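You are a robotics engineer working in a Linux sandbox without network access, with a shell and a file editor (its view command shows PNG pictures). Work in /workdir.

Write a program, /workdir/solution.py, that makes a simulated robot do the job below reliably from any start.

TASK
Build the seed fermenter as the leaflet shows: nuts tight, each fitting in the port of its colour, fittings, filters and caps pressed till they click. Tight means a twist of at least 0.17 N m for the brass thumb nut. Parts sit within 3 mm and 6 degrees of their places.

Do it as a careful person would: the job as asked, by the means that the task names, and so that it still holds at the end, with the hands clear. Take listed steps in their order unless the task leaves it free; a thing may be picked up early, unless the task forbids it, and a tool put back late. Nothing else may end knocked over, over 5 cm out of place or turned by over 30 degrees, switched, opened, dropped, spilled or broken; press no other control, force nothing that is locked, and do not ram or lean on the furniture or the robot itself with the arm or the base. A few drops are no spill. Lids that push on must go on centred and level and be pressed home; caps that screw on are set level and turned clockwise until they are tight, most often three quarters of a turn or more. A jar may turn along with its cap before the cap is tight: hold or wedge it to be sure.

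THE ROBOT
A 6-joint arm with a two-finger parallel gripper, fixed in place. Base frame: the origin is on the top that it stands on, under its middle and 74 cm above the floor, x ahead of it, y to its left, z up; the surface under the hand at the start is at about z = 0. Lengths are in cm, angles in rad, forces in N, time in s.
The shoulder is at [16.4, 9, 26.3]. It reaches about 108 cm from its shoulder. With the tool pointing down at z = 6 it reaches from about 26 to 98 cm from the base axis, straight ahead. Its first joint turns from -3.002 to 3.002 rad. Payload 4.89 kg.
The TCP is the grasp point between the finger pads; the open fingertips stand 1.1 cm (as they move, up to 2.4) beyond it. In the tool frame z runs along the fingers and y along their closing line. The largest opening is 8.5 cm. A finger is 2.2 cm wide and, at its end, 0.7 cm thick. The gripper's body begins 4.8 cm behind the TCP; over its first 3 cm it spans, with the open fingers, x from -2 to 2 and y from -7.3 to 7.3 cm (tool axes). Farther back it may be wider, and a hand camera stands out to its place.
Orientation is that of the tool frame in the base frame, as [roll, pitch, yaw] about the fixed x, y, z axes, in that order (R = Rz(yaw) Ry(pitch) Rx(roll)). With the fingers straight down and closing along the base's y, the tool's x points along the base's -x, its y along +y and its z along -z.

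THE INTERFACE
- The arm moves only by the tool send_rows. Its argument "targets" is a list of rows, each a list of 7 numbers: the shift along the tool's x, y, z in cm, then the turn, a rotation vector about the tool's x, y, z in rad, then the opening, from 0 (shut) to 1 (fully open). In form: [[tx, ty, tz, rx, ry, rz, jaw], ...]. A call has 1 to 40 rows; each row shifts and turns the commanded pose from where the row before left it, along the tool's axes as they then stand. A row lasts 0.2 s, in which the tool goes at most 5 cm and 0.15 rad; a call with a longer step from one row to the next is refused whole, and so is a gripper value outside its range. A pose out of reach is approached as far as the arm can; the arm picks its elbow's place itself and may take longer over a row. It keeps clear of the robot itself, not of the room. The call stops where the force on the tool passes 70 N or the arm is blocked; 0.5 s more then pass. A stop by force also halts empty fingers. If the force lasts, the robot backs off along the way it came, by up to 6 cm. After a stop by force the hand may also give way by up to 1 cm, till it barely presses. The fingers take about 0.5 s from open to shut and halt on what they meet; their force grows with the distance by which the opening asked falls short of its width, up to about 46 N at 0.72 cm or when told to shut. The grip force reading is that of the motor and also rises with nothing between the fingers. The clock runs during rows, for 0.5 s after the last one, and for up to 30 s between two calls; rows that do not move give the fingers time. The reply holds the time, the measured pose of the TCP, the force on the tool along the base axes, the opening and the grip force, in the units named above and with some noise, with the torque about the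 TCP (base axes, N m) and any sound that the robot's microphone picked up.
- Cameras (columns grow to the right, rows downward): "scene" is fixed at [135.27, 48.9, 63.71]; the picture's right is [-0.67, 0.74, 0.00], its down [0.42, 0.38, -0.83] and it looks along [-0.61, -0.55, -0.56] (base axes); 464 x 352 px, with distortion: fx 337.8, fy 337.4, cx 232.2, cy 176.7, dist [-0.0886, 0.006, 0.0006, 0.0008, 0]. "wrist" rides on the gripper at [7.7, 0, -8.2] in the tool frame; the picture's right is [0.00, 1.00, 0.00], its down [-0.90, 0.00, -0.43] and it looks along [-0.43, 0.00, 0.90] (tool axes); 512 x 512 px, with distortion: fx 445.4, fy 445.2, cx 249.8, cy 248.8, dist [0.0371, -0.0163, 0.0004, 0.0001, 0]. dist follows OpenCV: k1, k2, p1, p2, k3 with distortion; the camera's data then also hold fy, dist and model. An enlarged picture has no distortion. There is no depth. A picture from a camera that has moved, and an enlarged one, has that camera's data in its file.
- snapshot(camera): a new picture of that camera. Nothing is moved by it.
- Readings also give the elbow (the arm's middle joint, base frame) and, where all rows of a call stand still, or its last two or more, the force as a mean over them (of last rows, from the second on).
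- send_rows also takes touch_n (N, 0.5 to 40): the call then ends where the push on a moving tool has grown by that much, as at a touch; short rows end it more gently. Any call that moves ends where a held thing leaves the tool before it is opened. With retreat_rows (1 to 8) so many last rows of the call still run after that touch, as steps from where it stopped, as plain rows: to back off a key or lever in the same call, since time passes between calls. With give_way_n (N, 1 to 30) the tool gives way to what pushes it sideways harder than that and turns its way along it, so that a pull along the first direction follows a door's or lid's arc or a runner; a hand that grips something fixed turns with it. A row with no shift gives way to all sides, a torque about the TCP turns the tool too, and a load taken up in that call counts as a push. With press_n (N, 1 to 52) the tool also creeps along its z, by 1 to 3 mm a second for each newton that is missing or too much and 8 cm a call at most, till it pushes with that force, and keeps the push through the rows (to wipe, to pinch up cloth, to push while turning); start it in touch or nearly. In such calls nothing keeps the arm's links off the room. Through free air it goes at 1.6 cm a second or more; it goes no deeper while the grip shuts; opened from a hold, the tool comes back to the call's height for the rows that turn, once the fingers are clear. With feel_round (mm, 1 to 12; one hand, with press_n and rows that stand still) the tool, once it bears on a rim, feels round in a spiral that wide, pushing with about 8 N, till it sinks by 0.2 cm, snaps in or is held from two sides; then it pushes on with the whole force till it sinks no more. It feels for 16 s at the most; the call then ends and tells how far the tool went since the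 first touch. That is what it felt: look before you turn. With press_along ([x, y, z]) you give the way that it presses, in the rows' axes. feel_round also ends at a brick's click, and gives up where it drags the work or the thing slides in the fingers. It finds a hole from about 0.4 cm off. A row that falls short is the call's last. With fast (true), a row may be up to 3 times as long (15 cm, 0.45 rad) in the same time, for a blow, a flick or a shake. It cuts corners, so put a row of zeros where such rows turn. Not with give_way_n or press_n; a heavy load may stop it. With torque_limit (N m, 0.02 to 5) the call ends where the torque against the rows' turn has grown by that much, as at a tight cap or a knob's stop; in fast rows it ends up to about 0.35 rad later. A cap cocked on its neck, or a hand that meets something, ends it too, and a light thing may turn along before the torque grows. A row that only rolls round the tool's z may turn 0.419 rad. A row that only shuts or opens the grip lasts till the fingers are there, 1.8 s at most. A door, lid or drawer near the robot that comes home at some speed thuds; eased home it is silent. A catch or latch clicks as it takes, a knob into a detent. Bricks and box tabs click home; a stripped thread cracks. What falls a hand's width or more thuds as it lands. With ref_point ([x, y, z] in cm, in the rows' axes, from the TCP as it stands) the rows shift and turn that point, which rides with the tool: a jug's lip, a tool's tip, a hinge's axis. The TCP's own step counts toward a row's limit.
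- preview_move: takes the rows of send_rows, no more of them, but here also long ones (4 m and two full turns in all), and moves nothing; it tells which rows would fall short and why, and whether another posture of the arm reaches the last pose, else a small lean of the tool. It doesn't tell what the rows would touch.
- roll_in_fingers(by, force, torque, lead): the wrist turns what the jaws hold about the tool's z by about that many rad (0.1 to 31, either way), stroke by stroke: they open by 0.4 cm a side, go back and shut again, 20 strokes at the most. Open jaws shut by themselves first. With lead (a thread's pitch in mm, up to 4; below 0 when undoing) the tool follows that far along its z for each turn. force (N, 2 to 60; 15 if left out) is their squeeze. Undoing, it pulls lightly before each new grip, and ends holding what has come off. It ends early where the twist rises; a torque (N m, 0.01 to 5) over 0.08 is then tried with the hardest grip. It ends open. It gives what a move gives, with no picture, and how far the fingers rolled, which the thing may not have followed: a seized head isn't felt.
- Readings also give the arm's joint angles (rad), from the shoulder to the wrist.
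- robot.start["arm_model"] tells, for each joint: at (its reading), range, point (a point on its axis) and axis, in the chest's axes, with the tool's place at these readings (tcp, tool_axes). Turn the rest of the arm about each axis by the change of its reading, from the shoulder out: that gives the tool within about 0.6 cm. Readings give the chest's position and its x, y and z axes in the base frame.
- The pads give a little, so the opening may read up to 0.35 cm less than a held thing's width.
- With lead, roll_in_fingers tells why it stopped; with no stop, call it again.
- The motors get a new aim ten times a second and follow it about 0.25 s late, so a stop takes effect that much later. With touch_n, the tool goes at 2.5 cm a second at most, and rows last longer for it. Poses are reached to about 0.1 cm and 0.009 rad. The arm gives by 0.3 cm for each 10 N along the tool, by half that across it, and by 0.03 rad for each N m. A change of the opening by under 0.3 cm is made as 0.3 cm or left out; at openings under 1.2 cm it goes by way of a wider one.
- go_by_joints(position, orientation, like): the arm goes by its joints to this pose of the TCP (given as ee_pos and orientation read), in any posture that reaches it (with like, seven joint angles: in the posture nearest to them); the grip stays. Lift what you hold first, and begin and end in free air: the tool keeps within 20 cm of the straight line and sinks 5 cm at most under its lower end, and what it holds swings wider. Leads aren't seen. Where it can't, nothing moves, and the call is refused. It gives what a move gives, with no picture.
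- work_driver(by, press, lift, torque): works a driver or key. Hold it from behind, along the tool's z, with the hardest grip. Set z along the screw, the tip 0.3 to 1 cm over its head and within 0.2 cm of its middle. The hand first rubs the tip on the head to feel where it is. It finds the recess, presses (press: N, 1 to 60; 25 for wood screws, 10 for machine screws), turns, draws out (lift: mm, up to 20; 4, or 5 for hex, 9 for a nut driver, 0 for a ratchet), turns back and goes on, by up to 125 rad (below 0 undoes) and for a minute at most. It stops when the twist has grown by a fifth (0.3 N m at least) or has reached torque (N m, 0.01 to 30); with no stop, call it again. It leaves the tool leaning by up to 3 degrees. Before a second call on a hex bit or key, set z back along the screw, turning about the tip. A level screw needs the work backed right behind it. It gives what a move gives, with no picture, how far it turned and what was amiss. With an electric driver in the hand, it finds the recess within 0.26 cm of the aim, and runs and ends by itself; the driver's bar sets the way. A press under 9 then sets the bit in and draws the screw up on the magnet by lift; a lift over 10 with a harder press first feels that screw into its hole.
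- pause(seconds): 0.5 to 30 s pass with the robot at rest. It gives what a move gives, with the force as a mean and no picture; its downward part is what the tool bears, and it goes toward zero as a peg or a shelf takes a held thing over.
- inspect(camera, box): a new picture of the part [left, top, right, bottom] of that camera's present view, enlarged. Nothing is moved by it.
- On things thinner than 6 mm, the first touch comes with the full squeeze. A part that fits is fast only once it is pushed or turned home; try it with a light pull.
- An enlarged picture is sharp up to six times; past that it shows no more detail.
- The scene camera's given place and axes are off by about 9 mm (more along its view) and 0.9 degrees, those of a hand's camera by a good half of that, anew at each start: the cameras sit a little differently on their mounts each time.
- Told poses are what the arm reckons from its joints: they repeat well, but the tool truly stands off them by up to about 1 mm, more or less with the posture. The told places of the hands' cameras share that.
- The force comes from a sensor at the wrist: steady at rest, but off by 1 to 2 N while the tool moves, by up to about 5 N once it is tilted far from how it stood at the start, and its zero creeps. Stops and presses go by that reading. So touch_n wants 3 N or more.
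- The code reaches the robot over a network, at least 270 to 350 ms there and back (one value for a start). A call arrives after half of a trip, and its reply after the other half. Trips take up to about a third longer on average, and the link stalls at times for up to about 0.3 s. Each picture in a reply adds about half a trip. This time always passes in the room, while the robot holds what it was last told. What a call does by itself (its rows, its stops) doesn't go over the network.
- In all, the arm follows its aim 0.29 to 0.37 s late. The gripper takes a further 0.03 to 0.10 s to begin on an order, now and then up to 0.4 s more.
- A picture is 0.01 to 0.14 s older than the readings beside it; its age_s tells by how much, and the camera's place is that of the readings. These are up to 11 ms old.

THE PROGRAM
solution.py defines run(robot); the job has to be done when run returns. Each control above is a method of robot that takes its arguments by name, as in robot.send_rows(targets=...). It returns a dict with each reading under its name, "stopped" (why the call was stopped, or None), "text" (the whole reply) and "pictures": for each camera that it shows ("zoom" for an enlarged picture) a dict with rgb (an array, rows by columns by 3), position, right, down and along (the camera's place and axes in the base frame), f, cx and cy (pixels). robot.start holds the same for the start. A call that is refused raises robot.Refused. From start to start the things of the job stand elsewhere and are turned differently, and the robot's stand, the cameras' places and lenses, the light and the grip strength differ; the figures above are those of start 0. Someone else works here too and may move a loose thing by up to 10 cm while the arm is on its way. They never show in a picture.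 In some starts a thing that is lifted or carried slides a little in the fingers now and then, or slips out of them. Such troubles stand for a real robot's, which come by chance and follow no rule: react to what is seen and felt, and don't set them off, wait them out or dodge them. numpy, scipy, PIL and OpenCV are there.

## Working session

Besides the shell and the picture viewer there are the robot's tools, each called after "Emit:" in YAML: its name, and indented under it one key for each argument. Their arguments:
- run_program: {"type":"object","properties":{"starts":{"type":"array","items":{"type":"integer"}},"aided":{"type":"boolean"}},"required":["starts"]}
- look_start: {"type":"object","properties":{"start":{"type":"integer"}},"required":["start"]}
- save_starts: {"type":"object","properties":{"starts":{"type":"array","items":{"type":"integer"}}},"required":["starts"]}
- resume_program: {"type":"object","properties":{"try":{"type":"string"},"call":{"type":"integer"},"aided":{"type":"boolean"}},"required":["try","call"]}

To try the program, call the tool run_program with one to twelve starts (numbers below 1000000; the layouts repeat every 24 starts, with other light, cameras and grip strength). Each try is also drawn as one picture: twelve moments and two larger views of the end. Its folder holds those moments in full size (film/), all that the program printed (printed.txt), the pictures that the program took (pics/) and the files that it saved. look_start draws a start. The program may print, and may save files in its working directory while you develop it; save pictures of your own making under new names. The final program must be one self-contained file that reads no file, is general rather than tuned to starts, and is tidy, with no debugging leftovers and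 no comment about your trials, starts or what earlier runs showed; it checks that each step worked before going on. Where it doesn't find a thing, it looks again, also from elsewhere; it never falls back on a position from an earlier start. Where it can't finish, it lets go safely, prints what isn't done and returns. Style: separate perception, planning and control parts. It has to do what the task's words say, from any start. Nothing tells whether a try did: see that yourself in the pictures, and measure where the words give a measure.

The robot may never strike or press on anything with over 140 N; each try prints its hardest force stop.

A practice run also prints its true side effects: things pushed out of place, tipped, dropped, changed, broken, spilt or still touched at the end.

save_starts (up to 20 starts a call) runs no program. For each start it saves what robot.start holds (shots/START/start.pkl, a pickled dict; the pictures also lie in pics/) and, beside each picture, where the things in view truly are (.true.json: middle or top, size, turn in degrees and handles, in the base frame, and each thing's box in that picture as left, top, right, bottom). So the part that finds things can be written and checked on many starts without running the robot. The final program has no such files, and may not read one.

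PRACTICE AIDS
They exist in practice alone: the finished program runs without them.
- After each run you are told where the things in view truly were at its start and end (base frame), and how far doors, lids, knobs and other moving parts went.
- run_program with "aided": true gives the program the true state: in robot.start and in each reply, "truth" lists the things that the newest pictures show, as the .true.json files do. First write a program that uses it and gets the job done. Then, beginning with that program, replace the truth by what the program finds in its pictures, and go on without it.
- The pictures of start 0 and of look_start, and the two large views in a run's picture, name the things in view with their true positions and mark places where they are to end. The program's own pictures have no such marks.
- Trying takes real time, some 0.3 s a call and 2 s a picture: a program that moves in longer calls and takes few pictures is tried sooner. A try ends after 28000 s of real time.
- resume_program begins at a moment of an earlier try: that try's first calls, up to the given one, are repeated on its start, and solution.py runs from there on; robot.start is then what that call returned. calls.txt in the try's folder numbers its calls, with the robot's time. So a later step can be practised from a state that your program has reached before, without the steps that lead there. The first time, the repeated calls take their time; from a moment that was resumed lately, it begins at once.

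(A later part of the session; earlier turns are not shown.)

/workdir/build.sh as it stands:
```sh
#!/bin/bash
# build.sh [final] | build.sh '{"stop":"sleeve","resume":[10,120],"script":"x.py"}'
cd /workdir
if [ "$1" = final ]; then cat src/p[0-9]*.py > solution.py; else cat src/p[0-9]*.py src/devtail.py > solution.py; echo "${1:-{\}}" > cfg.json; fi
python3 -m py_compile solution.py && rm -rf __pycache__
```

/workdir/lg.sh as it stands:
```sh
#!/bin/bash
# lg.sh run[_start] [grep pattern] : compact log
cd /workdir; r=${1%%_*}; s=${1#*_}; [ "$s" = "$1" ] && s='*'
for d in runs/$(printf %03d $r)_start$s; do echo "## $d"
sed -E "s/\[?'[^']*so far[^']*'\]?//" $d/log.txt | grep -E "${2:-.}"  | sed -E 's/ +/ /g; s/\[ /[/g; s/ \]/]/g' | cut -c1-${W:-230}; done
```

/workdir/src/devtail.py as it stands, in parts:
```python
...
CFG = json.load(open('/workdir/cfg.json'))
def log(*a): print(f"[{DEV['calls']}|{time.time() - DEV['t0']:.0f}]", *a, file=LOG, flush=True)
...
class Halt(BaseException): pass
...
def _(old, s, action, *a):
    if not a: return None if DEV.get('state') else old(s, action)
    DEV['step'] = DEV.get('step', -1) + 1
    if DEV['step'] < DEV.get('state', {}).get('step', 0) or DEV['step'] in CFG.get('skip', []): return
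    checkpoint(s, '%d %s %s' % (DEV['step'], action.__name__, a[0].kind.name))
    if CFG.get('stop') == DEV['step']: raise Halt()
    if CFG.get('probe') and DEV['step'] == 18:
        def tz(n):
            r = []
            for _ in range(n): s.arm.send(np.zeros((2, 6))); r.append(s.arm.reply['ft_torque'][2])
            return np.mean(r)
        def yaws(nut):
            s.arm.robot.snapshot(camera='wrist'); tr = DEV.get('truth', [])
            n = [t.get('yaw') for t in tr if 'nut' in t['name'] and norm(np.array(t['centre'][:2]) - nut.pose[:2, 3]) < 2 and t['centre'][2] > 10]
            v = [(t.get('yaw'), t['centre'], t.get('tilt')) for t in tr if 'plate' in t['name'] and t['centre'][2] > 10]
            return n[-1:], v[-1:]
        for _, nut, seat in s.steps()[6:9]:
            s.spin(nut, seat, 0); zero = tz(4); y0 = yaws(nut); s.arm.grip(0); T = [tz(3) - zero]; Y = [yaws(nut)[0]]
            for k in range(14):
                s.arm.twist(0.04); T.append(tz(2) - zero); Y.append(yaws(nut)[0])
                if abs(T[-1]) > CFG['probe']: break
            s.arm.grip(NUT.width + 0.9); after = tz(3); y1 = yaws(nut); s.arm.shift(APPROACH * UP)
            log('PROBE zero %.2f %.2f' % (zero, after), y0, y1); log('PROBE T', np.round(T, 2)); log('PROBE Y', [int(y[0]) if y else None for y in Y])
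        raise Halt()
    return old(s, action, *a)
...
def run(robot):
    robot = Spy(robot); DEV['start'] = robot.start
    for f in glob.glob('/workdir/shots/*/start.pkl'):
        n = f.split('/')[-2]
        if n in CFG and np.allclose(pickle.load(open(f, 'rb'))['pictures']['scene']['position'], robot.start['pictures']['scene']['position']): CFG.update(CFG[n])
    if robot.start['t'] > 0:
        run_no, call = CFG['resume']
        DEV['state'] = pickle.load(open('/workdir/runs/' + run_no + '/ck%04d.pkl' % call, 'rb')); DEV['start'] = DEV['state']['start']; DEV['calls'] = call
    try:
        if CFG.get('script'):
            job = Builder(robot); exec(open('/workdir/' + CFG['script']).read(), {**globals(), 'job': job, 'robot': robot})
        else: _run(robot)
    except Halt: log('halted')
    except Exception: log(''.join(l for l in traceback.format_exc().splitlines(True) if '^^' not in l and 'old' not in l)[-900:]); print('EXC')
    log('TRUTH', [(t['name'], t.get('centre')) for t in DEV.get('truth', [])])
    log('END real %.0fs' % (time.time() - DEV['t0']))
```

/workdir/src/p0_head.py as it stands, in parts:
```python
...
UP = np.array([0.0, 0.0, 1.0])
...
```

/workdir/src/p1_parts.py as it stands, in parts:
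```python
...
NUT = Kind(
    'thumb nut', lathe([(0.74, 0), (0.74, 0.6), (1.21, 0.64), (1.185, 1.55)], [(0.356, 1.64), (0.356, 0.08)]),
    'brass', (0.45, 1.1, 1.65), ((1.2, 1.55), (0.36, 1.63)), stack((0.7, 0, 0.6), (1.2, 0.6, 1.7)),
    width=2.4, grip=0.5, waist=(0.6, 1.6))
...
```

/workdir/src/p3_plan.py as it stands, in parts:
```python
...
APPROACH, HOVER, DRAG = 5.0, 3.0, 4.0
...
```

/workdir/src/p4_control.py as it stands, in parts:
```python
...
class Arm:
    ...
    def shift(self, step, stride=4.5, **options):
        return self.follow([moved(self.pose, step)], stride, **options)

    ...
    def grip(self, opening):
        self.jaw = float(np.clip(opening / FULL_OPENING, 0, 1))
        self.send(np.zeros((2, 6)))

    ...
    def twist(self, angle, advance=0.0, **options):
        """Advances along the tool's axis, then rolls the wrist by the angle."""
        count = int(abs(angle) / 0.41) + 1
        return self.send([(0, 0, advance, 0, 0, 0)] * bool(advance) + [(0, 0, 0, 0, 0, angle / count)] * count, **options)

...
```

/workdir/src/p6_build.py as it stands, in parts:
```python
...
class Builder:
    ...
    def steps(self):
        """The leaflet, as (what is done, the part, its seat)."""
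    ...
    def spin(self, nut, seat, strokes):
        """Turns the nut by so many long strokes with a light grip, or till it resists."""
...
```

```bash
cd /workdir
python3 - <<'E'
s=open('src/devtail.py').read()
a=s.index("        for _, nut, seat in s.steps()[6:9]:"); b=s.index("        raise Halt()\n    return old")
s=s[:a]+'''        nuts = s.steps()[6:9]
        for _, nut, seat in nuts + nuts[:1]:
            s.spin(nut, seat, 0); zero = tz(3); y0 = yaws(nut); s.arm.grip(0); T = [tz(1) - zero]; Y = [yaws(nut)[0]]; I = [0]; S = ''
            for k in range(45):
                lim = (0.5, 0.06, 0.1, 0.15)[k % 4]
                st = s.arm.twist(0.1, torque_limit=lim); S += 'x' if st else '.'
                I.append(s.arm.reply['ft_torque'][2] - zero); T.append(tz(1) - zero); Y.append(yaws(nut)[0])
                if abs(T[-1]) > 0.45 or k > 4 and Y[-1] and Y[-5] and abs(Y[-1][0] - Y[-5][0]) < 3: break
            s.arm.grip(NUT.width + 0.9); y1 = yaws(nut); s.arm.shift(APPROACH * UP)
            log('PROBE zero %.2f' % zero, y0, y1, S); log('PROBE I', np.round(100 * np.array(I)).astype(int).tolist()); log('PROBE T', np.round(100 * np.array(T)).astype(int).tolist()); log('PROBE Y', [int(y[0]) if y else None for y in Y])
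'''+s[b:]
s=s.replace("    if robot.start['t'] > 0:\n","    globals().update(CFG.get('set', {}))\n    if robot.start['t'] > 0:\n")
open('src/devtail.py','w').write(s)
E
ls shots; grep -n "glob.glob" src/devtail.py
```

```text
0
1
10
11
2
3
4
5
6
7
8
9
142:    for f in glob.glob('/workdir/shots/*/start.pkl'):
```

```bash
cd /workdir; ./build.sh '{"probe":0.5,"skip":[0,1,2,3],"3":{"set":{"NUT_TORQUE":0.35}},"4":{"set":{"NUT_TORQUE":0.35}},"5":{"set":{"NUT_TORQUE":0.45}},"6":{"set":{"NUT_TORQUE":0.45}}}'; python3 -c "import ast;ast.parse(open('solution.py').read())"
```

```text
(no output)
```

Emit:
run_program:
  starts: [1,2,3,4,5,6]
  aided: true

```text
start 1: the program ran to its end; ended at 1033 s after 545 calls; force stops 0; side effects: none; picture: runs/034_start1/film.png
truly, at the start (base frame, cm): fermenter vessel middle [71.1, -7.6, 7.5], turned -177.0 degrees; steel turbine middle [86.0, 15.1, 1.2], turned 167.0 degrees; white spacer sleeve middle [80.6, 12.7, 1.0], turned -179.0 degrees; teal impeller middle [97.1, 6.4, 1.2], turned -172.0 degrees; red seal ring middle [109.9, -0.2, 0.6], turned 178.0 degrees; beige head plate middle [91.4, -8.1, 1.7], turned -155.0 degrees; purple spindle cap middle [103.3, 8.6, 0.7], turned -175.0 degrees; brass thumb nut middle [52.8, -2.3, 0.9], turned 152.0 degrees; brass thumb nut middle [53.4, -8.5, 0.9], turned 161.0 degrees; brass thumb nut middle [46.8, 5.5, 0.9], turned -179.0 degrees; red acidity probe middle [34.7, -19.5, 7.1], turned 180.0 degrees; blue oxygen probe middle [52.3, -19.5, 7.1], turned 180.0 degrees; yellow temperature sensor middle [39.1, -19.5, 7.0], turned 180.0 degrees; green air sparger middle [30.3, -19.5, 7.5], turned 180.0 degrees; orange sample pipe middle [47.9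, -19.5, 7.0], turned 180.0 degrees; black blanking bung middle [56.7, -19.5, 9.8], turned 180.0 degrees
truly, at the end (base frame, cm): fermenter vessel middle [71.1, -7.6, 7.5], turned -177.0 degrees; steel turbine middle [86.0, 15.1, 1.2], turned 167.0 degrees; white spacer sleeve middle [80.6, 12.7, 1.0], turned -179.0 degrees; teal impeller middle [97.1, 6.4, 1.2], turned -172.0 degrees; red seal ring middle [71.1, -7.6, 12.2], turned 166.0 degrees; beige head plate middle [71.2, -8.7, 14.5], turned -177.0 degrees; purple spindle cap middle [103.3, 8.6, 0.7], turned -175.0 degrees; brass thumb nut middle [76.9, -4.5, 14.8], turned -137.0 degrees; brass thumb nut middle [71.4, -14.2, 14.8], turned 145.0 degrees; brass thumb nut middle [64.9, -5.2, 14.8], turned 116.0 degrees; red acidity probe middle [34.7, -19.5, 7.1], turned 180.0 degrees; blue oxygen probe middle [52.3, -19.5, 7.1], turned 180.0 degrees; yellow temperature sensor middle [39.1, -19.5, 7.0], turned 180.0 degrees; orange sample pipe middle [47.9, -19.5, 7.0], turned 180.0 degrees; black blanking bung middle [56.7, -19.5, 9.8], turned 180.0 degrees; green inlet filter middle [67.0, 4.8, 1.5], turned -148.0 degrees

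start 2: the program ran to its end; ended at 886 s after 481 calls; force stops 0; side effects: none; picture: runs/034_start2/film.png
truly, at the start (base frame, cm): fermenter vessel middle [71.3, -0.2, 7.5], turned 165.0 degrees; steel turbine middle [73.1, 13.9, 1.2], turned 143.0 degrees; white spacer sleeve middle [92.0, 2.3, 1.0], turned 171.0 degrees; teal impeller middle [97.0, 4.4, 1.2], turned -164.0 degrees; red seal ring middle [109.4, -2.3, 0.6], turned 147.0 degrees; beige head plate middle [91.7, -9.2, 1.7], turned 168.0 degrees; purple spindle cap middle [101.1, 15.5, 0.7], turned 155.0 degrees; brass thumb nut middle [56.9, 2.9, 0.9], turned -155.0 degrees; brass thumb nut middle [52.1, -0.5, 0.9], turned 172.0 degrees; red acidity probe middle [39.4, -23.8, 7.1], turned -160.0 degrees; blue oxygen probe middle [56.0, -17.7, 7.1], turned -160.0 degrees; yellow temperature sensor middle [43.6, -22.3, 7.0], turned -160.0 degrees; green air sparger middle [35.3, -25.3, 7.5], turned -160.0 degrees; orange sample pipe middle [51.8, -19.3, 7.0], turned -160.0 degrees; black blanking bung middle [60.1, -16.2, 9.8], turned -160.0 degrees; green inlet filter middle [62.0, 13.9, 1.5], turned -156.0 degrees
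truly, at the end (base frame, cm): fermenter vessel middle [71.2, -0.2, 7.5], turned 165.0 degrees; steel turbine middle [73.1, 13.9, 1.2], turned 143.0 degrees; white spacer sleeve middle [92.0, 2.3, 1.0], turned 171.0 degrees; teal impeller middle [97.0, 4.4, 1.2], turned -164.0 degrees; red seal ring middle [71.2, -0.2, 12.2], turned 139.0 degrees; beige head plate middle [71.0, -1.1, 14.5], turned 165.0 degrees; purple spindle cap middle [101.1, 15.5, 0.7], turned 155.0 degrees; brass thumb nut middle [77.7, 0.9, 14.8], turned -152.0 degrees; brass thumb nut middle [66.2, 4.1, 14.8], turned 119.0 degrees; brass thumb nut middle [69.5, -6.6, 14.8], turned -171.0 degrees; red acidity probe middle [39.4, -23.8, 7.1], turned -160.0 degrees; blue oxygen probe middle [56.0, -17.7, 7.1], turned -160.0 degrees; yellow temperature sensor middle [43.6, -22.3, 7.0], turned -160.0 degrees; green air sparger middle [35.3, -25.3, 7.5], turned -160.0 degrees; orange sample pipe middle [51.8, -19.3, 7.0], turned -160.0 degrees; black blanking bung middle [60.1, -16.2, 9.8], turned -160.0 degrees

start 3: the program ran to its end; ended at 959 s after 479 calls; force stops 0; side effects: none; picture: runs/034_start3/film.png
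truly, at the start (base frame, cm): fermenter vessel middle [73.3, -3.6, 7.5], turned 169.0 degrees; steel turbine middle [73.3, 14.3, 1.2], turned -166.0 degrees; white spacer sleeve middle [92.5, 13.8, 1.0], turned -168.0 degrees; teal impeller middle [86.7, 15.7, 1.2], turned -169.0 degrees; red seal ring middle [111.0, 2.5, 0.6], turned 171.0 degrees; beige head plate middle [94.5, -3.5, 1.7], turned 173.0 degrees; purple spindle cap middle [98.0, 13.5, 0.7], turned -170.0 degrees; brass thumb nut middle [61.0, 0.3, 0.9], turned -175.0 degrees; brass thumb nut middle [51.2, 5.4, 0.9], turned 166.0 degrees; brass thumb nut middle [45.5, 2.0, 0.9], turned 157.0 degrees; red acidity probe middle [31.0, -10.8, 7.1], turned -168.0 degrees; blue oxygen probe middle [48.2, -7.2, 7.1], turned -168.0 degrees; yellow temperature sensor middle [35.3, -9.9, 7.0], turned -168.0 degrees; green air sparger middle [26.7, -11.7, 7.5], turned -168.0 degrees; orange sample pipe middle [43.9, -8.1, 7.0], turned -168.0 degrees; black blanking bung middle [52.5, -6.3, 9.8], turned -168.0 degrees
truly, at the end (base frame, cm): fermenter vessel middle [73.4, -3.9, 7.5], turned 167.0 degrees; steel turbine middle [73.3, 14.3, 1.2], turned -166.0 degrees; white spacer sleeve middle [92.5, 13.8, 1.0], turned -168.0 degrees; teal impeller middle [86.7, 15.7, 1.2], turned -169.0 degrees; red seal ring middle [73.4, -3.9, 12.2], turned 158.0 degrees; beige head plate middle [73.0, -4.9, 14.5], turned 167.0 degrees; purple spindle cap middle [98.0, 13.5, 0.7], turned -170.0 degrees; brass thumb nut middle [71.9, -10.3, 14.8], turned 105.0 degrees; brass thumb nut middle [79.8, -2.4, 14.8], turned 167.0 degrees; brass thumb nut middle [68.1, 0.2, 14.8], turned -46.0 degrees; red acidity probe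 middle [31.0, -10.8, 7.1], turned -168.0 degrees; blue oxygen probe middle [48.2, -7.2, 7.1], turned -168.0 degrees; yellow temperature sensor middle [35.3, -9.9, 7.0], turned -168.0 degrees; green air sparger middle [26.7, -11.7, 7.5], turned -168.0 degrees; orange sample pipe middle [43.9, -8.1, 7.0], turned -168.0 degrees; black blanking bung middle [52.5, -6.3, 9.8], turned -168.0 degrees

start 4: the program ran to its end; ended at 923 s after 465 calls; force stops 0; side effects: none; picture: runs/034_start4/film.png
truly, at the start (base frame, cm): fermenter vessel middle [70.9, -2.2, 7.5], turned -179.0 degrees; steel turbine middle [84.3, 10.2, 1.2], turned -168.0 degrees; white spacer sleeve middle [90.3, 15.3, 1.0], turned -159.0 degrees; teal impeller middle [100.3, 12.8, 1.2], turned -176.0 degrees; red seal ring middle [110.2, -5.3, 0.6], turned -159.0 degrees; beige head plate middle [90.9, -7.6, 1.7], turned -171.0 degrees; purple spindle cap middle [108.7, 5.4, 0.7], turned -164.0 degrees; brass thumb nut middle [59.0, 1.2, 0.9], turned -168.0 degrees; brass thumb nut middle [62.4, 13.0, 0.9], turned 174.0 degrees; brass thumb nut middle [50.1, 2.8, 0.9], turned 167.0 degrees; red acidity probe middle [34.5, -11.1, 7.1], turned -172.0 degrees; blue oxygen probe middle [51.9, -8.5, 7.1], turned -172.0 degrees; yellow temperature sensor middle [38.8, -10.4, 7.0], turned -172.0 degrees; green air sparger middle [30.1, -11.7, 7.5], turned -172.0 degrees; orange sample pipe middle [47.6, -9.1, 7.0], turned -172.0 degrees; black blanking bung middle [56.3, -7.9, 9.8], turned -172.0 degrees
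truly, at the end (base frame, cm): fermenter vessel middle [70.9, -2.3, 7.5], turned -179.0 degrees; steel turbine middle [84.3, 10.2, 1.2], turned -168.0 degrees; white spacer sleeve middle [90.3, 15.3, 1.0], turned -159.0 degrees; teal impeller middle [100.3, 12.8, 1.2], turned -176.0 degrees; red seal ring middle [70.9, -2.3, 12.2], turned -163.0 degrees; beige head plate middle [70.8, -3.3, 14.5], turned -180.0 degrees; purple spindle cap middle [108.7, 5.4, 0.7], turned -164.0 degrees; brass thumb nut middle [64.9, 0.4, 14.8], turned 47.0 degrees; brass thumb nut middle [71.0, -8.9, 14.8], turned 70.0 degrees; brass thumb nut middle [76.8, 0.6, 14.8], turned 174.0 degrees; red acidity probe middle [34.5, -11.1, 7.1], turned -172.0 degrees; blue oxygen probe middle [51.9, -8.5, 7.1], turned -172.0 degrees; yellow temperature sensor middle [38.8, -10.4, 7.0], turned -172.0 degrees; green air sparger middle [30.1, -11.7, 7.5], turned -172.0 degrees; orange sample pipe middle [47.6, -9.1, 7.0], turned -172.0 degrees; black blanking bung middle [56.3, -7.9, 9.8], turned -172.0 degrees

start 5: the program ran to its end; ended at 1368 s after 521 calls; force stops 0; side effects: none; picture: runs/034_start5/film.png
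truly, at the start (base frame, cm): fermenter vessel middle [70.2, -5.3, 7.5], turned 172.0 degrees; steel turbine middle [78.8, 14.9, 1.2], turned 152.0 degrees; white spacer sleeve middle [82.4, 6.9, 1.0], turned 153.0 degrees; teal impeller middle [93.6, 5.1, 1.2], turned 160.0 degrees; red seal ring middle [106.6, -5.6, 0.6], turned 160.0 degrees; beige head plate middle [89.4, -7.6, 1.7], turned 179.0 degrees; purple spindle cap middle [103.7, 8.2, 0.7], turned 177.0 degrees; brass thumb nut middle [64.1, 13.9, 0.9], turned -174.0 degrees; brass thumb nut middle [63.5, 6.8, 0.9], turned 178.0 degrees; brass thumb nut middle [56.9, 15.5, 0.9], turned -149.0 degrees; red acidity probe middle [33.3, -12.0, 7.1], turned -173.0 degrees; blue oxygen probe middle [50.8, -10.0, 7.1], turned -173.0 degrees; yellow temperature sensor middle [37.7, -11.5, 7.0], turned -173.0 degrees; green air sparger middle [29.0, -12.6, 7.5], turned -173.0 degrees; orange sample pipe middle [46.4, -10.5, 7.0], turned -173.0 degrees; black blanking bung middle [55.2, -9.5, 9.8], turned -173.0 degrees
truly, at the end (base frame, cm): fermenter vessel middle [70.1, -5.6, 7.5], turned 169.0 degrees; steel turbine middle [78.8, 14.9, 1.2], turned 152.0 degrees; white spacer sleeve middle [82.4, 6.9, 1.0], turned 153.0 degrees; teal impeller middle [93.6, 5.1, 1.2], turned 160.0 degrees; red seal ring middle [70.2, -5.6, 12.2], turned 154.0 degrees; beige head plate middle [69.9, -6.6, 14.5], turned 169.0 degrees; purple spindle cap middle [103.7, 8.2, 0.7], turned 177.0 degrees; brass thumb nut middle [76.5, -3.9, 14.8], turned 169.0 degrees; brass thumb nut middle [68.9, -12.1, 14.8], turned 39.0 degrees; brass thumb nut middle [64.8, -1.7, 14.8], turned 12.0 degrees; red acidity probe middle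 [33.3, -12.0, 7.1], turned -173.0 degrees; blue oxygen probe middle [50.8, -10.0, 7.1], turned -173.0 degrees; yellow temperature sensor middle [37.7, -11.5, 7.0], turned -173.0 degrees; green air sparger middle [29.0, -12.6, 7.5], turned -173.0 degrees; orange sample pipe middle [46.4, -10.5, 7.0], turned -173.0 degrees; black blanking bung middle [55.2, -9.5, 9.8], turned -173.0 degrees

start 6: the program ran to its end; ended at 826 s after 271 calls; force stops 0; side effects: none; picture: runs/034_start6/film.png
truly, at the start (base frame, cm): fermenter vessel middle [70.7, -4.9, 7.5], turned -170.0 degrees; steel turbine middle [75.0, 13.1, 1.2], turned -142.0 degrees; white spacer sleeve middle [81.9, 16.4, 1.0], turned 172.0 degrees; teal impeller middle [97.2, 10.1, 1.2], turned -158.0 degrees; red seal ring middle [110.1, 0.8, 0.6], turned -146.0 degrees; beige head plate middle [90.3, -2.5, 1.7], turned 169.0 degrees; purple spindle cap middle [93.4, 15.4, 0.7], turned -178.0 degrees; brass thumb nut middle [68.3, 8.6, 0.9], turned 156.0 degrees; brass thumb nut middle [55.1, 0.3, 0.9], turned 160.0 degrees; brass thumb nut middle [56.7, 4.8, 0.9], turned -171.0 degrees; red acidity probe middle [34.3, -13.3, 7.1], turned -170.0 degrees; blue oxygen probe middle [51.7, -10.2, 7.1], turned -170.0 degrees; yellow temperature sensor middle [38.7, -12.5, 7.0], turned -170.0 degrees; green air sparger middle [30.0, -14.1, 7.5], turned -170.0 degrees; orange sample pipe middle [47.3, -11.0, 7.0], turned -170.0 degrees; black blanking bung middle [56.0, -9.5, 9.8], turned -170.0 degrees
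truly, at the end (base frame, cm): fermenter vessel middle [70.7, -5.0, 7.5], turned -171.0 degrees; steel turbine middle [75.0, 13.1, 1.2], turned -142.0 degrees; white spacer sleeve middle [81.9, 16.4, 1.0], turned 172.0 degrees; teal impeller middle [97.2, 10.1, 1.2], turned -158.0 degrees; beige head plate middle [70.8, -5.9, 14.5], turned -170.0 degrees; purple spindle cap middle [93.4, 15.4, 0.7], turned -178.0 degrees; brass thumb nut middle [71.7, -11.5, 15.4], turned 148.0 degrees; brass thumb nut middle [56.5, -6.9, 1.6], turned -170.0 degrees; brass thumb nut middle [56.7, 4.8, 0.9], turned -171.0 degrees; red acidity probe middle [34.3, -13.3, 7.1], turned -170.0 degrees; blue oxygen probe middle [51.7, -10.2, 7.1], turned -170.0 degrees; yellow temperature sensor middle [38.7, -12.5, 7.0], turned -170.0 degrees; green air sparger middle [30.0, -14.1, 7.5], turned -170.0 degrees; orange sample pipe middle [47.3, -11.0, 7.0], turned -170.0 degrees; black blanking bung middle [56.0, -9.5, 9.8], turned -170.0 degrees; green inlet filter middle [56.5, 12.2, 1.5], turned 172.0 degrees
Stopped, as the thumb nut is not found. Not done: thumb nut, blanking bung, acidity probe, oxygen probe, temperature sensor, air sparger, sample pipe, condenser, sample cap, inlet filter, exhaust filter.
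```

```bash
cd /workdir; W=250 ./lg.sh 34 'PROBE|crack' | sed 's/, / /g'; W=260 ./lg.sh 34 'roll_in' | sed -E "s/roll_in_fingers 1 \[0 0 0\] \{'by': 6.0, 'force': 15, //; s/'lead.*g [0-9.]+ / /; s/the twist at the wrist//"
```

```text
## runs/034_start1
[434|1364] PROBE zero 0.02 ([155.0] [(-177.0 [71.2 -8.7 14.5] 0)]) ([141.0] [(-177.0 [71.2 -8.7 14.5] 0)]) .xxx.xxx.xxx.x
[434|1364] PROBE I [0 25 -27 -25 -26 33 -34 -33 -32 42 -26 -27 -29 44 8]
[434|1364] PROBE T [-8 14 0 3 5 5 -9 -7 0 14 -9 -6 -5 18 2]
[434|1364] PROBE Y [155 154 154 154 154 150 148 148 148 145 143 143 143 141 141]
[468|1435] PROBE zero 0.00 ([-136.0] [(-177.0 [71.2 -8.7 14.5] 0)]) ([-138.0] [(-177.0 [71.2 -8.7 14.5] 0)]) .xxx.x
[468|1435] PROBE I [0 32 -30 -30 -28 54 -14]
[468|1435] PROBE T [-14 4 -9 0 5 36 5]
[468|1435] PROBE Y [-136 -136 -136 -137 -137 -138 -138]
[502|1500] PROBE zero 0.03 ([114.0] [(-177.0 [71.2 -8.7 14.5] 0)]) ([116.0] [(-177.0 [71.2 -8.7 14.5] 0)]) .xxx.x
[502|1500] PROBE I [0 34 -33 -37 -37 21 -48]
[502|1500] PROBE T [-7 16 -14 -19 -15 3 -11]
[502|1500] PROBE Y [114 114 115 115 115 115 116]
[545|1598] PROBE zero 0.02 ([141.0] [(-177.0 [71.2 -8.7 14.5] 0)]) ([145.0] [(-177.0 [71.2 -8.7 14.5] 0)]) .xxx.xxx.
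[545|1598] PROBE I [0 25 -38 -36 -40 15 -38 -34 -31 40]
[545|1598] PROBE T [-5 1 -8 -5 -4 -11 -10 -17 2 14]
[545|1598] PROBE Y [141 140 141 142 144 144 146 147 147 145]
## runs/034_start2
[376|1204] PROBE zero 0.02 ([-156.0] [(165.0 [71.0 -1.1 14.5] 0)]) ([-170.0] [(165.0 [71.0 -1.1 14.5] 0)]) .xxxxxxx
[376|1204] PROBE I [0 37 -17 -16 -26 -14 -19 -15 -13]
[376|1204] PROBE T [5 5 1 -3 -3 -5 2 -1 -11]
[376|1204] PROBE Y [-156 -161 -164 -166 -168 -169 -170 -170 -170]
[413|1328] PROBE zero 0.00 ([-152.0] [(165.0 [71.0 -1.1 14.5] 0)]) ([-152.0] [(165.0 [71.0 -1.1 14.5] 0)]) .xxx..x
[413|1328] PROBE I [0 50 -5 -12 -15 30 21 -10]
[413|1328] PROBE T [-1 43 3 -5 -2 21 13 -8]
[413|1328] PROBE Y [-152 -155 -152 -152 -154 -155 -155 -152]
[447|1416] PROBE zero 0.01 ([119.0] [(165.0 [71.0 -1.1 14.5] 0)]) ([119.0] [(165.0 [71.0 -1.1 14.5] 0)]) .xxx.x
[447|1416] PROBE I [0 42 -19 -21 -20 31 -31]
[447|1416] PROBE T [8 29 -3 1 2 22 -5]
[447|1416] PROBE Y [119 118 119 119 119 119 119]
[481|1506] PROBE zero 0.02 ([-170.0] [(165.0 [71.0 -1.1 14.5] 0)]) ([-171.0] [(165.0 [71.0 -1.1 14.5] 0)]) .xxx.x
[481|1506] PROBE I [0 28 -32 -29 -22 47 -13]
[481|1506] PROBE T [-7 3 -2 -17 -5 23 -9]
[481|1506] PROBE Y [-170 -170 -170 -169 -170 -171 -171]
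## runs/034_start3
[377|1355] PROBE zero 0.01 ([107.0] [(168.0 [73.0 -4.8 14.5] 0)]) ([106.0] [(168.0 [73.0 -4.8 14.5] 0)]) .xxx.x
[377|1355] PROBE I [0 38 -7 -11 -6 20 -20]
[377|1355] PROBE T [10 16 2 6 4 5 -6]
[377|1355] PROBE Y [107 106 106 106 106 106 106]
[411|1437] PROBE zero 0.00 ([165.0] [(168.0 [73.0 -4.8 14.5] 0)]) ([167.0] [(168.0 [73.0 -4.8 14.5] 0)]) .xxx.x
[411|1437] PROBE I [0 13 -11 -10 -11 48 -10]
[411|1437] PROBE T [-2 4 -2 -3 -2 42 -1]
[411|1437] PROBE Y [164 164 167 167 167 163 167]
[445|1517] PROBE zero 0.00 ([-46.0] [(168.0 [73.0 -4.8 14.5] 0)]) ([-45.0] [(168.0 [73.0 -4.8 14.5] 0)]) .xxxxx
[445|1517] PROBE I [0 15 -34 -25 -24 -8 -7]
[445|1517] PROBE T [-13 7 -15 -6 -7 7 1]
[445|1517] PROBE Y [-46 -46 -46 -46 -45 -45 -45]
[479|1596] PROBE zero 0.01 ([106.0] [(168.0 [73.0 -4.8 14.5] 0)]) ([105.0] [(167.0 [73.0 -4.9 14.5] 0)]) .xxx.x
[479|1596] PROBE I [0 33 10 -12 -13 28 -23]
[479|1596] PROBE T [10 20 18 -1 0 9 -4]
[479|1596] PROBE Y [106 105 105 105 105 105 105]
## runs/034_start4
[363|1393] PROBE zero 0.01 ([83.0] [(-180.0 [70.8 -3.3 14.5] 0)]) ([71.0] [(-180.0 [70.8 -3.3 14.5] 0)]) xxxxxxxx
[363|1393] PROBE I [0 -25 -23 -19 -31 -32 -29 -27 -21]
[363|1393] PROBE T [7 7 11 -3 5 -5 -13 3 5]
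[363|1393] PROBE Y [83 79 78 76 73 72 72 72 71]
[397|1468] PROBE zero 0.03 ([175.0] [(-180.0 [70.8 -3.3 14.5] 0)]) ([174.0] [(-180.0 [70.8 -3.3 14.5] 0)]) xxxxxx
[397|1468] PROBE I [0 -6 -9 -10 -12 -13 -11]
[397|1468] PROBE T [-1 -4 -3 0 -5 -5 -5]
[397|1468] PROBE Y [175 172 174 174 173 173 174]
[431|1552] PROBE zero 0.01 ([46.0] [(-180.0 [70.8 -3.3 14.5] 0)]) ([47.0] [(-180.0 [70.8 -3.3 14.5] 0)]) .xxxxx
[431|1552] PROBE I [0 37 -34 -30 -29 -19 -22]
[431|1552] PROBE T [-13 32 -16 -18 -16 -15 -7]
[431|1552] PROBE Y [46 46 46 46 47 47 47]
[465|1640] PROBE zero 0.02 ([72.0] [(-180.0 [70.8 -3.3 14.5] 0)]) ([70.0] [(-180.0 [70.8 -3.3 14.5] 0)]) xxxxxx
[465|1640] PROBE I [0 -10 -33 -31 -30 -29 -11]
[465|1640] PROBE T [5 8 -9 3 2 2 -2]
[465|1640] PROBE Y [72 71 71 71 70 69 70]
## runs/034_start5
[419|2003] PROBE zero 0.00 ([41.0] [(170.0 [69.9 -6.6 14.5] 0)]) ([40.0] [(170.0 [69.9 -6.6 14.5] 0)]) .xxx.x
[419|2003] PROBE I [0 48 -5 -5 -7 40 -16]
[419|2003] PROBE T [-1 27 5 3 3 27 -1]
[419|2003] PROBE Y [41 40 40 40 40 40 40]
[453|2078] PROBE zero 0.00 ([171.0] [(170.0 [69.9 -6.6 14.5] 0)]) ([170.0] [(170.0 [69.9 -6.6 14.5] 0)]) xxxx..
[453|2078] PROBE I [0 5 -2 -4 -3 29 15]
[453|2078] PROBE T [0 7 1 1 -2 25 11]
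[453|2078] PROBE Y [171 170 171 172 171 170 170]
[487|2149] PROBE zero 0.01 ([11.0] [(170.0 [69.9 -6.6 14.5] 0)]) ([12.0] [(170.0 [69.9 -6.6 14.5] 0)]) .xxx.x
[487|2149] PROBE I [0 13 -33 -26 -25 51 -9]
[487|2149] PROBE T [-19 7 -11 -17 -9 31 7]
[487|2149] PROBE Y [11 11 12 12 12 12 12]
[521|2220] PROBE zero 0.01 ([40.0] [(170.0 [69.9 -6.6 14.5] 0)]) ([39.0] [(169.0 [69.9 -6.6 14.5] 0)]) .xxx.x
[521|2220] PROBE I [0 42 -9 -10 -10 39 -17]
[521|2220] PROBE T [2 30 -2 0 0 18 5]
[521|2220] PROBE Y [40 39 39 39 39 39 39]
## runs/034_start6
## runs/034_start1
[300|885] 'torque': 0.25,   rose to the torque asked for ['fingers rolled: 0.122', 'strokes: 2']
[313|967] 'torque': 0.25,   rose to the torque asked for ['fingers rolled: 2.566', 'strokes: 3']
[334|1068] 'torque': 0.25,   rose to the torque asked for ['fingers rolled: 0.0', 'strokes: 2']
[347|1107] 'torque': 0.25,   rose to the torque asked for ['fingers rolled: 0.332', 'strokes: 2']
[360|1152] 'torque': 0.25,   rose to the torque asked for ['fingers rolled: 0.0', 'strokes: 2']
[373|1204] 'torque': 0.25,   rose to the torque asked for ['fingers rolled: 0.0', 'strokes: 2']
## runs/034_start2
[260|787] 'torque': 0.25,   rose to the torque asked for ['fingers rolled: 0.175', 'strokes: 2']
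[273|866] 'torque': 0.25,   rose to the torque asked for ['fingers rolled: 2.653', 'strokes: 3']
[294|968] 'torque': 0.25,   rose to the torque asked for ['fingers rolled: 0.157', 'strokes: 2']
[307|1011] 'torque': 0.25,   rose to the torque asked for ['fingers rolled: 0.0', 'strokes: 2']
[320|1053] 'torque': 0.25,   rose to the torque asked for ['fingers rolled: 0.017', 'strokes: 2']
[333|1088] 'torque': 0.25,   rose to the torque asked for ['fingers rolled: 0.244', 'strokes: 2']
## runs/034_start3
[249|756] 'torque': 0.35,   rose to the torque asked for ['fingers rolled: 3.438', 'strokes: 4']
[262|816] 'torque': 0.35,  ['fingers rolled: 6.004', 'strokes: 3']
[263|865] 'torque': 0.35,  ['fingers rolled: 6.004', 'strokes: 4']
[264|917] 'torque': 0.35,   rose to the torque asked for ['fingers rolled: 2.81', 'strokes: 4']
[289|1075] 'torque': 0.35,   rose to the torque asked for ['fingers rolled: 3.159', 'strokes: 4']
[308|1132] 'torque': 0.35,   rose to the torque asked for ['fingers rolled: 0.0', 'strokes: 2']
[321|1196] 'torque': 0.35,   rose to the torque asked for ['fingers rolled: 0.559', 'strokes: 2']
[334|1260] 'torque': 0.35,   rose to the torque asked for ['fingers rolled: 0.506', 'strokes: 2']
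## runs/034_start4
[249|774] 'torque': 0.35,   rose to the torque asked for ['fingers rolled: 1.152', 'strokes: 4']
[262|821] 'torque': 0.35,  ['fingers rolled: 6.004', 'strokes: 3']
[263|886] 'torque': 0.35,  ['fingers rolled: 6.004', 'strokes: 7']
[264|923] 'torque': 0.35,   rose to the torque asked for ['fingers rolled: 1.536', 'strokes: 3']
[281|1102] 'torque': 0.35,   rose to the torque asked for ['fingers rolled: 3.386', 'strokes: 4']
[294|1173] 'torque': 0.35,   rose to the torque asked for ['fingers rolled: 0.0', 'strokes: 2']
[307|1237] 'torque': 0.35,   rose to the torque asked for ['fingers rolled: 0.332', 'strokes: 2']
[320|1288] 'torque': 0.35,   rose to the torque asked for ['fingers rolled: 0.0', 'strokes: 2']
## runs/034_start5
[276|815] 'torque': 0.45,   rose to the torque asked for ['fingers rolled: 1.431', 'strokes: 3']
[289|886] 'torque': 0.45,  ['fingers rolled: 6.004', 'strokes: 4']
[290|984] 'torque': 0.45,  ['fingers rolled: 6.004', 'strokes: 6']
[291|1018] 'torque': 0.45,   rose to the torque asked for ['fingers rolled: 0.017', 'strokes: 2']
[316|1230] 'torque': 0.45,  ['fingers rolled: 6.004', 'strokes: 3']
[317|1330] 'torque': 0.45,  ['fingers rolled: 6.004', 'strokes: 7']
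[318|1465] 'torque': 0.45,   rose to the torque asked for ['fingers rolled: 5.358', 'strokes: 9']
[335|1563] 'torque': 0.45,   rose to the torque asked for ['fingers rolled: 5.428', 'strokes: 6']
[348|1610] 'torque': 0.45,   rose to the torque asked for ['fingers rolled: 0.716', 'strokes: 2']
[361|1678] 'torque': 0.45,  ['fingers rolled: 6.004', 'strokes: 4']
[362|1749] 'torque': 0.45,  ['fingers rolled: 6.004', 'strokes: 6']
[363|1854] 'torque': 0.45,  ['fingers rolled: 6.004', 'strokes: 8']
[378|1917] 'torque': 0.45,   rose to the torque asked for ['fingers rolled: 5.079', 'strokes: 4']
## runs/034_start6
```

```bash
cd /workdir; W=200 ./lg.sh 34_6 | grep -v ' fit ' | awk -F'[][|]' '$2>=120' | grep -v attitudes | head -50
```

```text
[120|189] send_rows 4 [-0.13 -0.17 3.28] {'touch_n': 12} -> z 4.69 F [0.6, 0.2, 0.4] T [-0.04, 0.09, 0.0] o 3.67 g 0.0 
[121|191] send_rows 5 [-0.03 0.01 1.77] {'touch_n': 6} -> z 2.86 F [0.6, 0.4, 0.1] T [-0.05, 0.11, 0.0] o 3.67 g 0.0 
[124|194] send_rows 6 [0. 0. -2.5] {'touch_n': 12} -> z 5.45 F [0.4, 0.1, -1.0] T [-0.01, 0.07, -0.01] o 2.42 g 55.8 
[125|195] in hand thumb nut q 0.73>0.73 d [-0.01 -0.01 0.03 -0. -0.04 -0.]
[126|197] send_rows 12 [-14.16 -15.45 -15.57] {} -> z 20.71 F [-0.1, 0.6, 0.0] T [-0.08, 0.01, 0.0] o 0.0 g 45.1 stopped in row 5: the held thing left the tool; the commanded pose is ['heard: thud']
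[126|197] !! TROUBLE the thumb nut is not where it was
[137|234] EXAMINE thumb nut None q 0.30 [('brass thumb nut', [71.7, -11.5, 15.4], 0), ('brass thumb nut', [56.5, -6.9, 1.6], 51), ('brass thumb nut', [56.7, 4.8, 0.9], 0)]
[145|269] EXAMINE thumb nut None q 0.24 [('brass thumb nut', [71.7, -11.5, 15.4], 0), ('brass thumb nut', [56.5, -6.9, 1.6], 51), ('brass thumb nut', [56.7, 4.8, 0.9], 0)]
[152|306] EXAMINE thumb nut None q 0.38 [('brass thumb nut', [71.7, -11.5, 15.4], 0), ('brass thumb nut', [56.5, -6.9, 1.6], 51), ('brass thumb nut', [56.7, 4.8, 0.9], 0)]
[160|342] EXAMINE thumb nut [57. -6.1 3.] lean 90 low 1.84 q 0.40 [('brass thumb nut', [71.7, -11.5, 15.4], 0), ('brass thumb nut', [56.5, -6.9, 1.6], 51), ('brass thumb nut', [56.7, 4.8, 0.9], 0)]
[160|342] UPTURN thumb nut None
[160|347] DRAG thumb nut None 5s
[160|347] !! TROUBLE the thumb nut cannot be reached
[170|382] EXAMINE thumb nut [54.5 -7.1 8.9] lean 52 low 7.82 q 0.41 [('brass thumb nut', [71.7, -11.5, 15.4], 0), ('brass thumb nut', [56.5, -6.9, 1.6], 51), ('brass thumb nut', [56.7, 4.8, 0.9], 0)]
[170|383] UPTURN thumb nut None
[170|384] DRAG thumb nut (array([54.517, -7.073, 12.742]), array([0., 0., -1.]), array([0.695, 3.939, 0.])) 1s
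[173|391] send_rows 4 [-0.05 0.01 1.28] {'touch_n': 12} -> z 13.53 F [-0.1, -0.3, -0.1] T [0.04, -0.01, 0.02] o 0.0 g 43.8 
[174|393] send_rows 10 [0.06 -0.03 1.35] {'touch_n': 3} -> z 12.17 F [0.4, 0.2, 0.3] T [-0.04, 0.07, -0.01] o 0.0 g 43.4 
[175|395] send_rows 11 [-1.69 3.63 0.12] {'touch_n': 12} -> z 12.03 F [0.0, -0.5, -0.3] T [0.05, 0.0, 0.0] o 0.0 g 43.6 
[186|425] EXAMINE thumb nut None q 0.39 [('brass thumb nut', [71.7, -11.5, 15.4], 0), ('brass thumb nut', [56.5, -6.9, 1.6], 51), ('brass thumb nut', [56.7, 4.8, 0.9], 0)]
[195|466] EXAMINE thumb nut None q 0.34 [('brass thumb nut', [71.7, -11.5, 15.4], 0), ('brass thumb nut', [56.5, -6.9, 1.6], 51), ('brass thumb nut', [56.7, 4.8, 0.9], 0)]
[202|508] EXAMINE thumb nut None q 0.27 [('brass thumb nut', [71.7, -11.5, 15.4], 0), ('brass thumb nut', [56.5, -6.9, 1.6], 51), ('brass thumb nut', [56.7, 4.8, 0.9], 0)]
[209|542] EXAMINE thumb nut None q 0.27 [('brass thumb nut', [71.7, -11.5, 15.4], 0), ('brass thumb nut', [56.5, -6.9, 1.6], 51), ('brass thumb nut', [56.7, 4.8, 0.9], 0)]
[217|587] EXAMINE thumb nut None q 0.39 [('brass thumb nut', [71.7, -11.5, 15.4], 0), ('brass thumb nut', [56.5, -6.9, 1.6], 51), ('brass thumb nut', [56.7, 4.8, 0.9], 0)]
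[224|628] EXAMINE thumb nut None q 0.33 [('brass thumb nut', [71.7, -11.5, 15.4], 0), ('brass thumb nut', [56.5, -6.9, 1.6], 51), ('brass thumb nut', [56.7, 4.8, 0.9], 0)]
[231|666] EXAMINE thumb nut None q 0.30 [('brass thumb nut', [71.7, -11.5, 15.4], 0), ('brass thumb nut', [56.5, -6.9, 1.6], 51), ('brass thumb nut', [56.7, 4.8, 0.9], 0)]
[243|724] EXAMINE thumb nut None q 0.31 [('brass thumb nut', [71.7, -11.5, 15.4], 0), ('brass thumb nut', [56.5, -6.9, 1.6], 51), ('brass thumb nut', [56.7, 4.8, 0.9], 0)]
[247|746] EXAMINE thumb nut None q 0.19 [('brass thumb nut', [71.7, -11.5, 15.4], 0), ('brass thumb nut', [56.5, -6.9, 1.6], 51), ('brass thumb nut', [56.7, 4.8, 0.9], 0)]
[251|770] EXAMINE thumb nut None q 0.30 [('brass thumb nut', [71.7, -11.5, 15.4], 0), ('brass thumb nut', [56.5, -6.9, 1.6], 51), ('brass thumb nut', [56.7, 4.8, 0.9], 0)]
[259|804] EXAMINE thumb nut None q 0.17 [('brass thumb nut', [71.7, -11.5, 15.4], 0), ('brass thumb nut', [56.5, -6.9, 1.6], 51), ('brass thumb nut', [56.7, 4.8, 0.9], 0)]
[268|835] EXAMINE thumb nut None q 0.28 [('brass thumb nut', [71.7, -11.5, 15.4], 0), ('brass thumb nut', [56.5, -6.9, 1.6], 51), ('brass thumb nut', [56.7, 4.8, 0.9], 0)]
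[268|835] !! TROUBLE the thumb nut is not found
[271|841] TRUTH [('fermenter vessel', [70.7, -5.0, 7.5]), ('steel turbine', [75.0, 13.1, 1.2]), ('white spacer sleeve', [81.9, 16.4, 1.0]), ('teal impeller', [97.2, 10.1, 1.2]), ('red seal ring', [70.
[271|841] END real 841s
```

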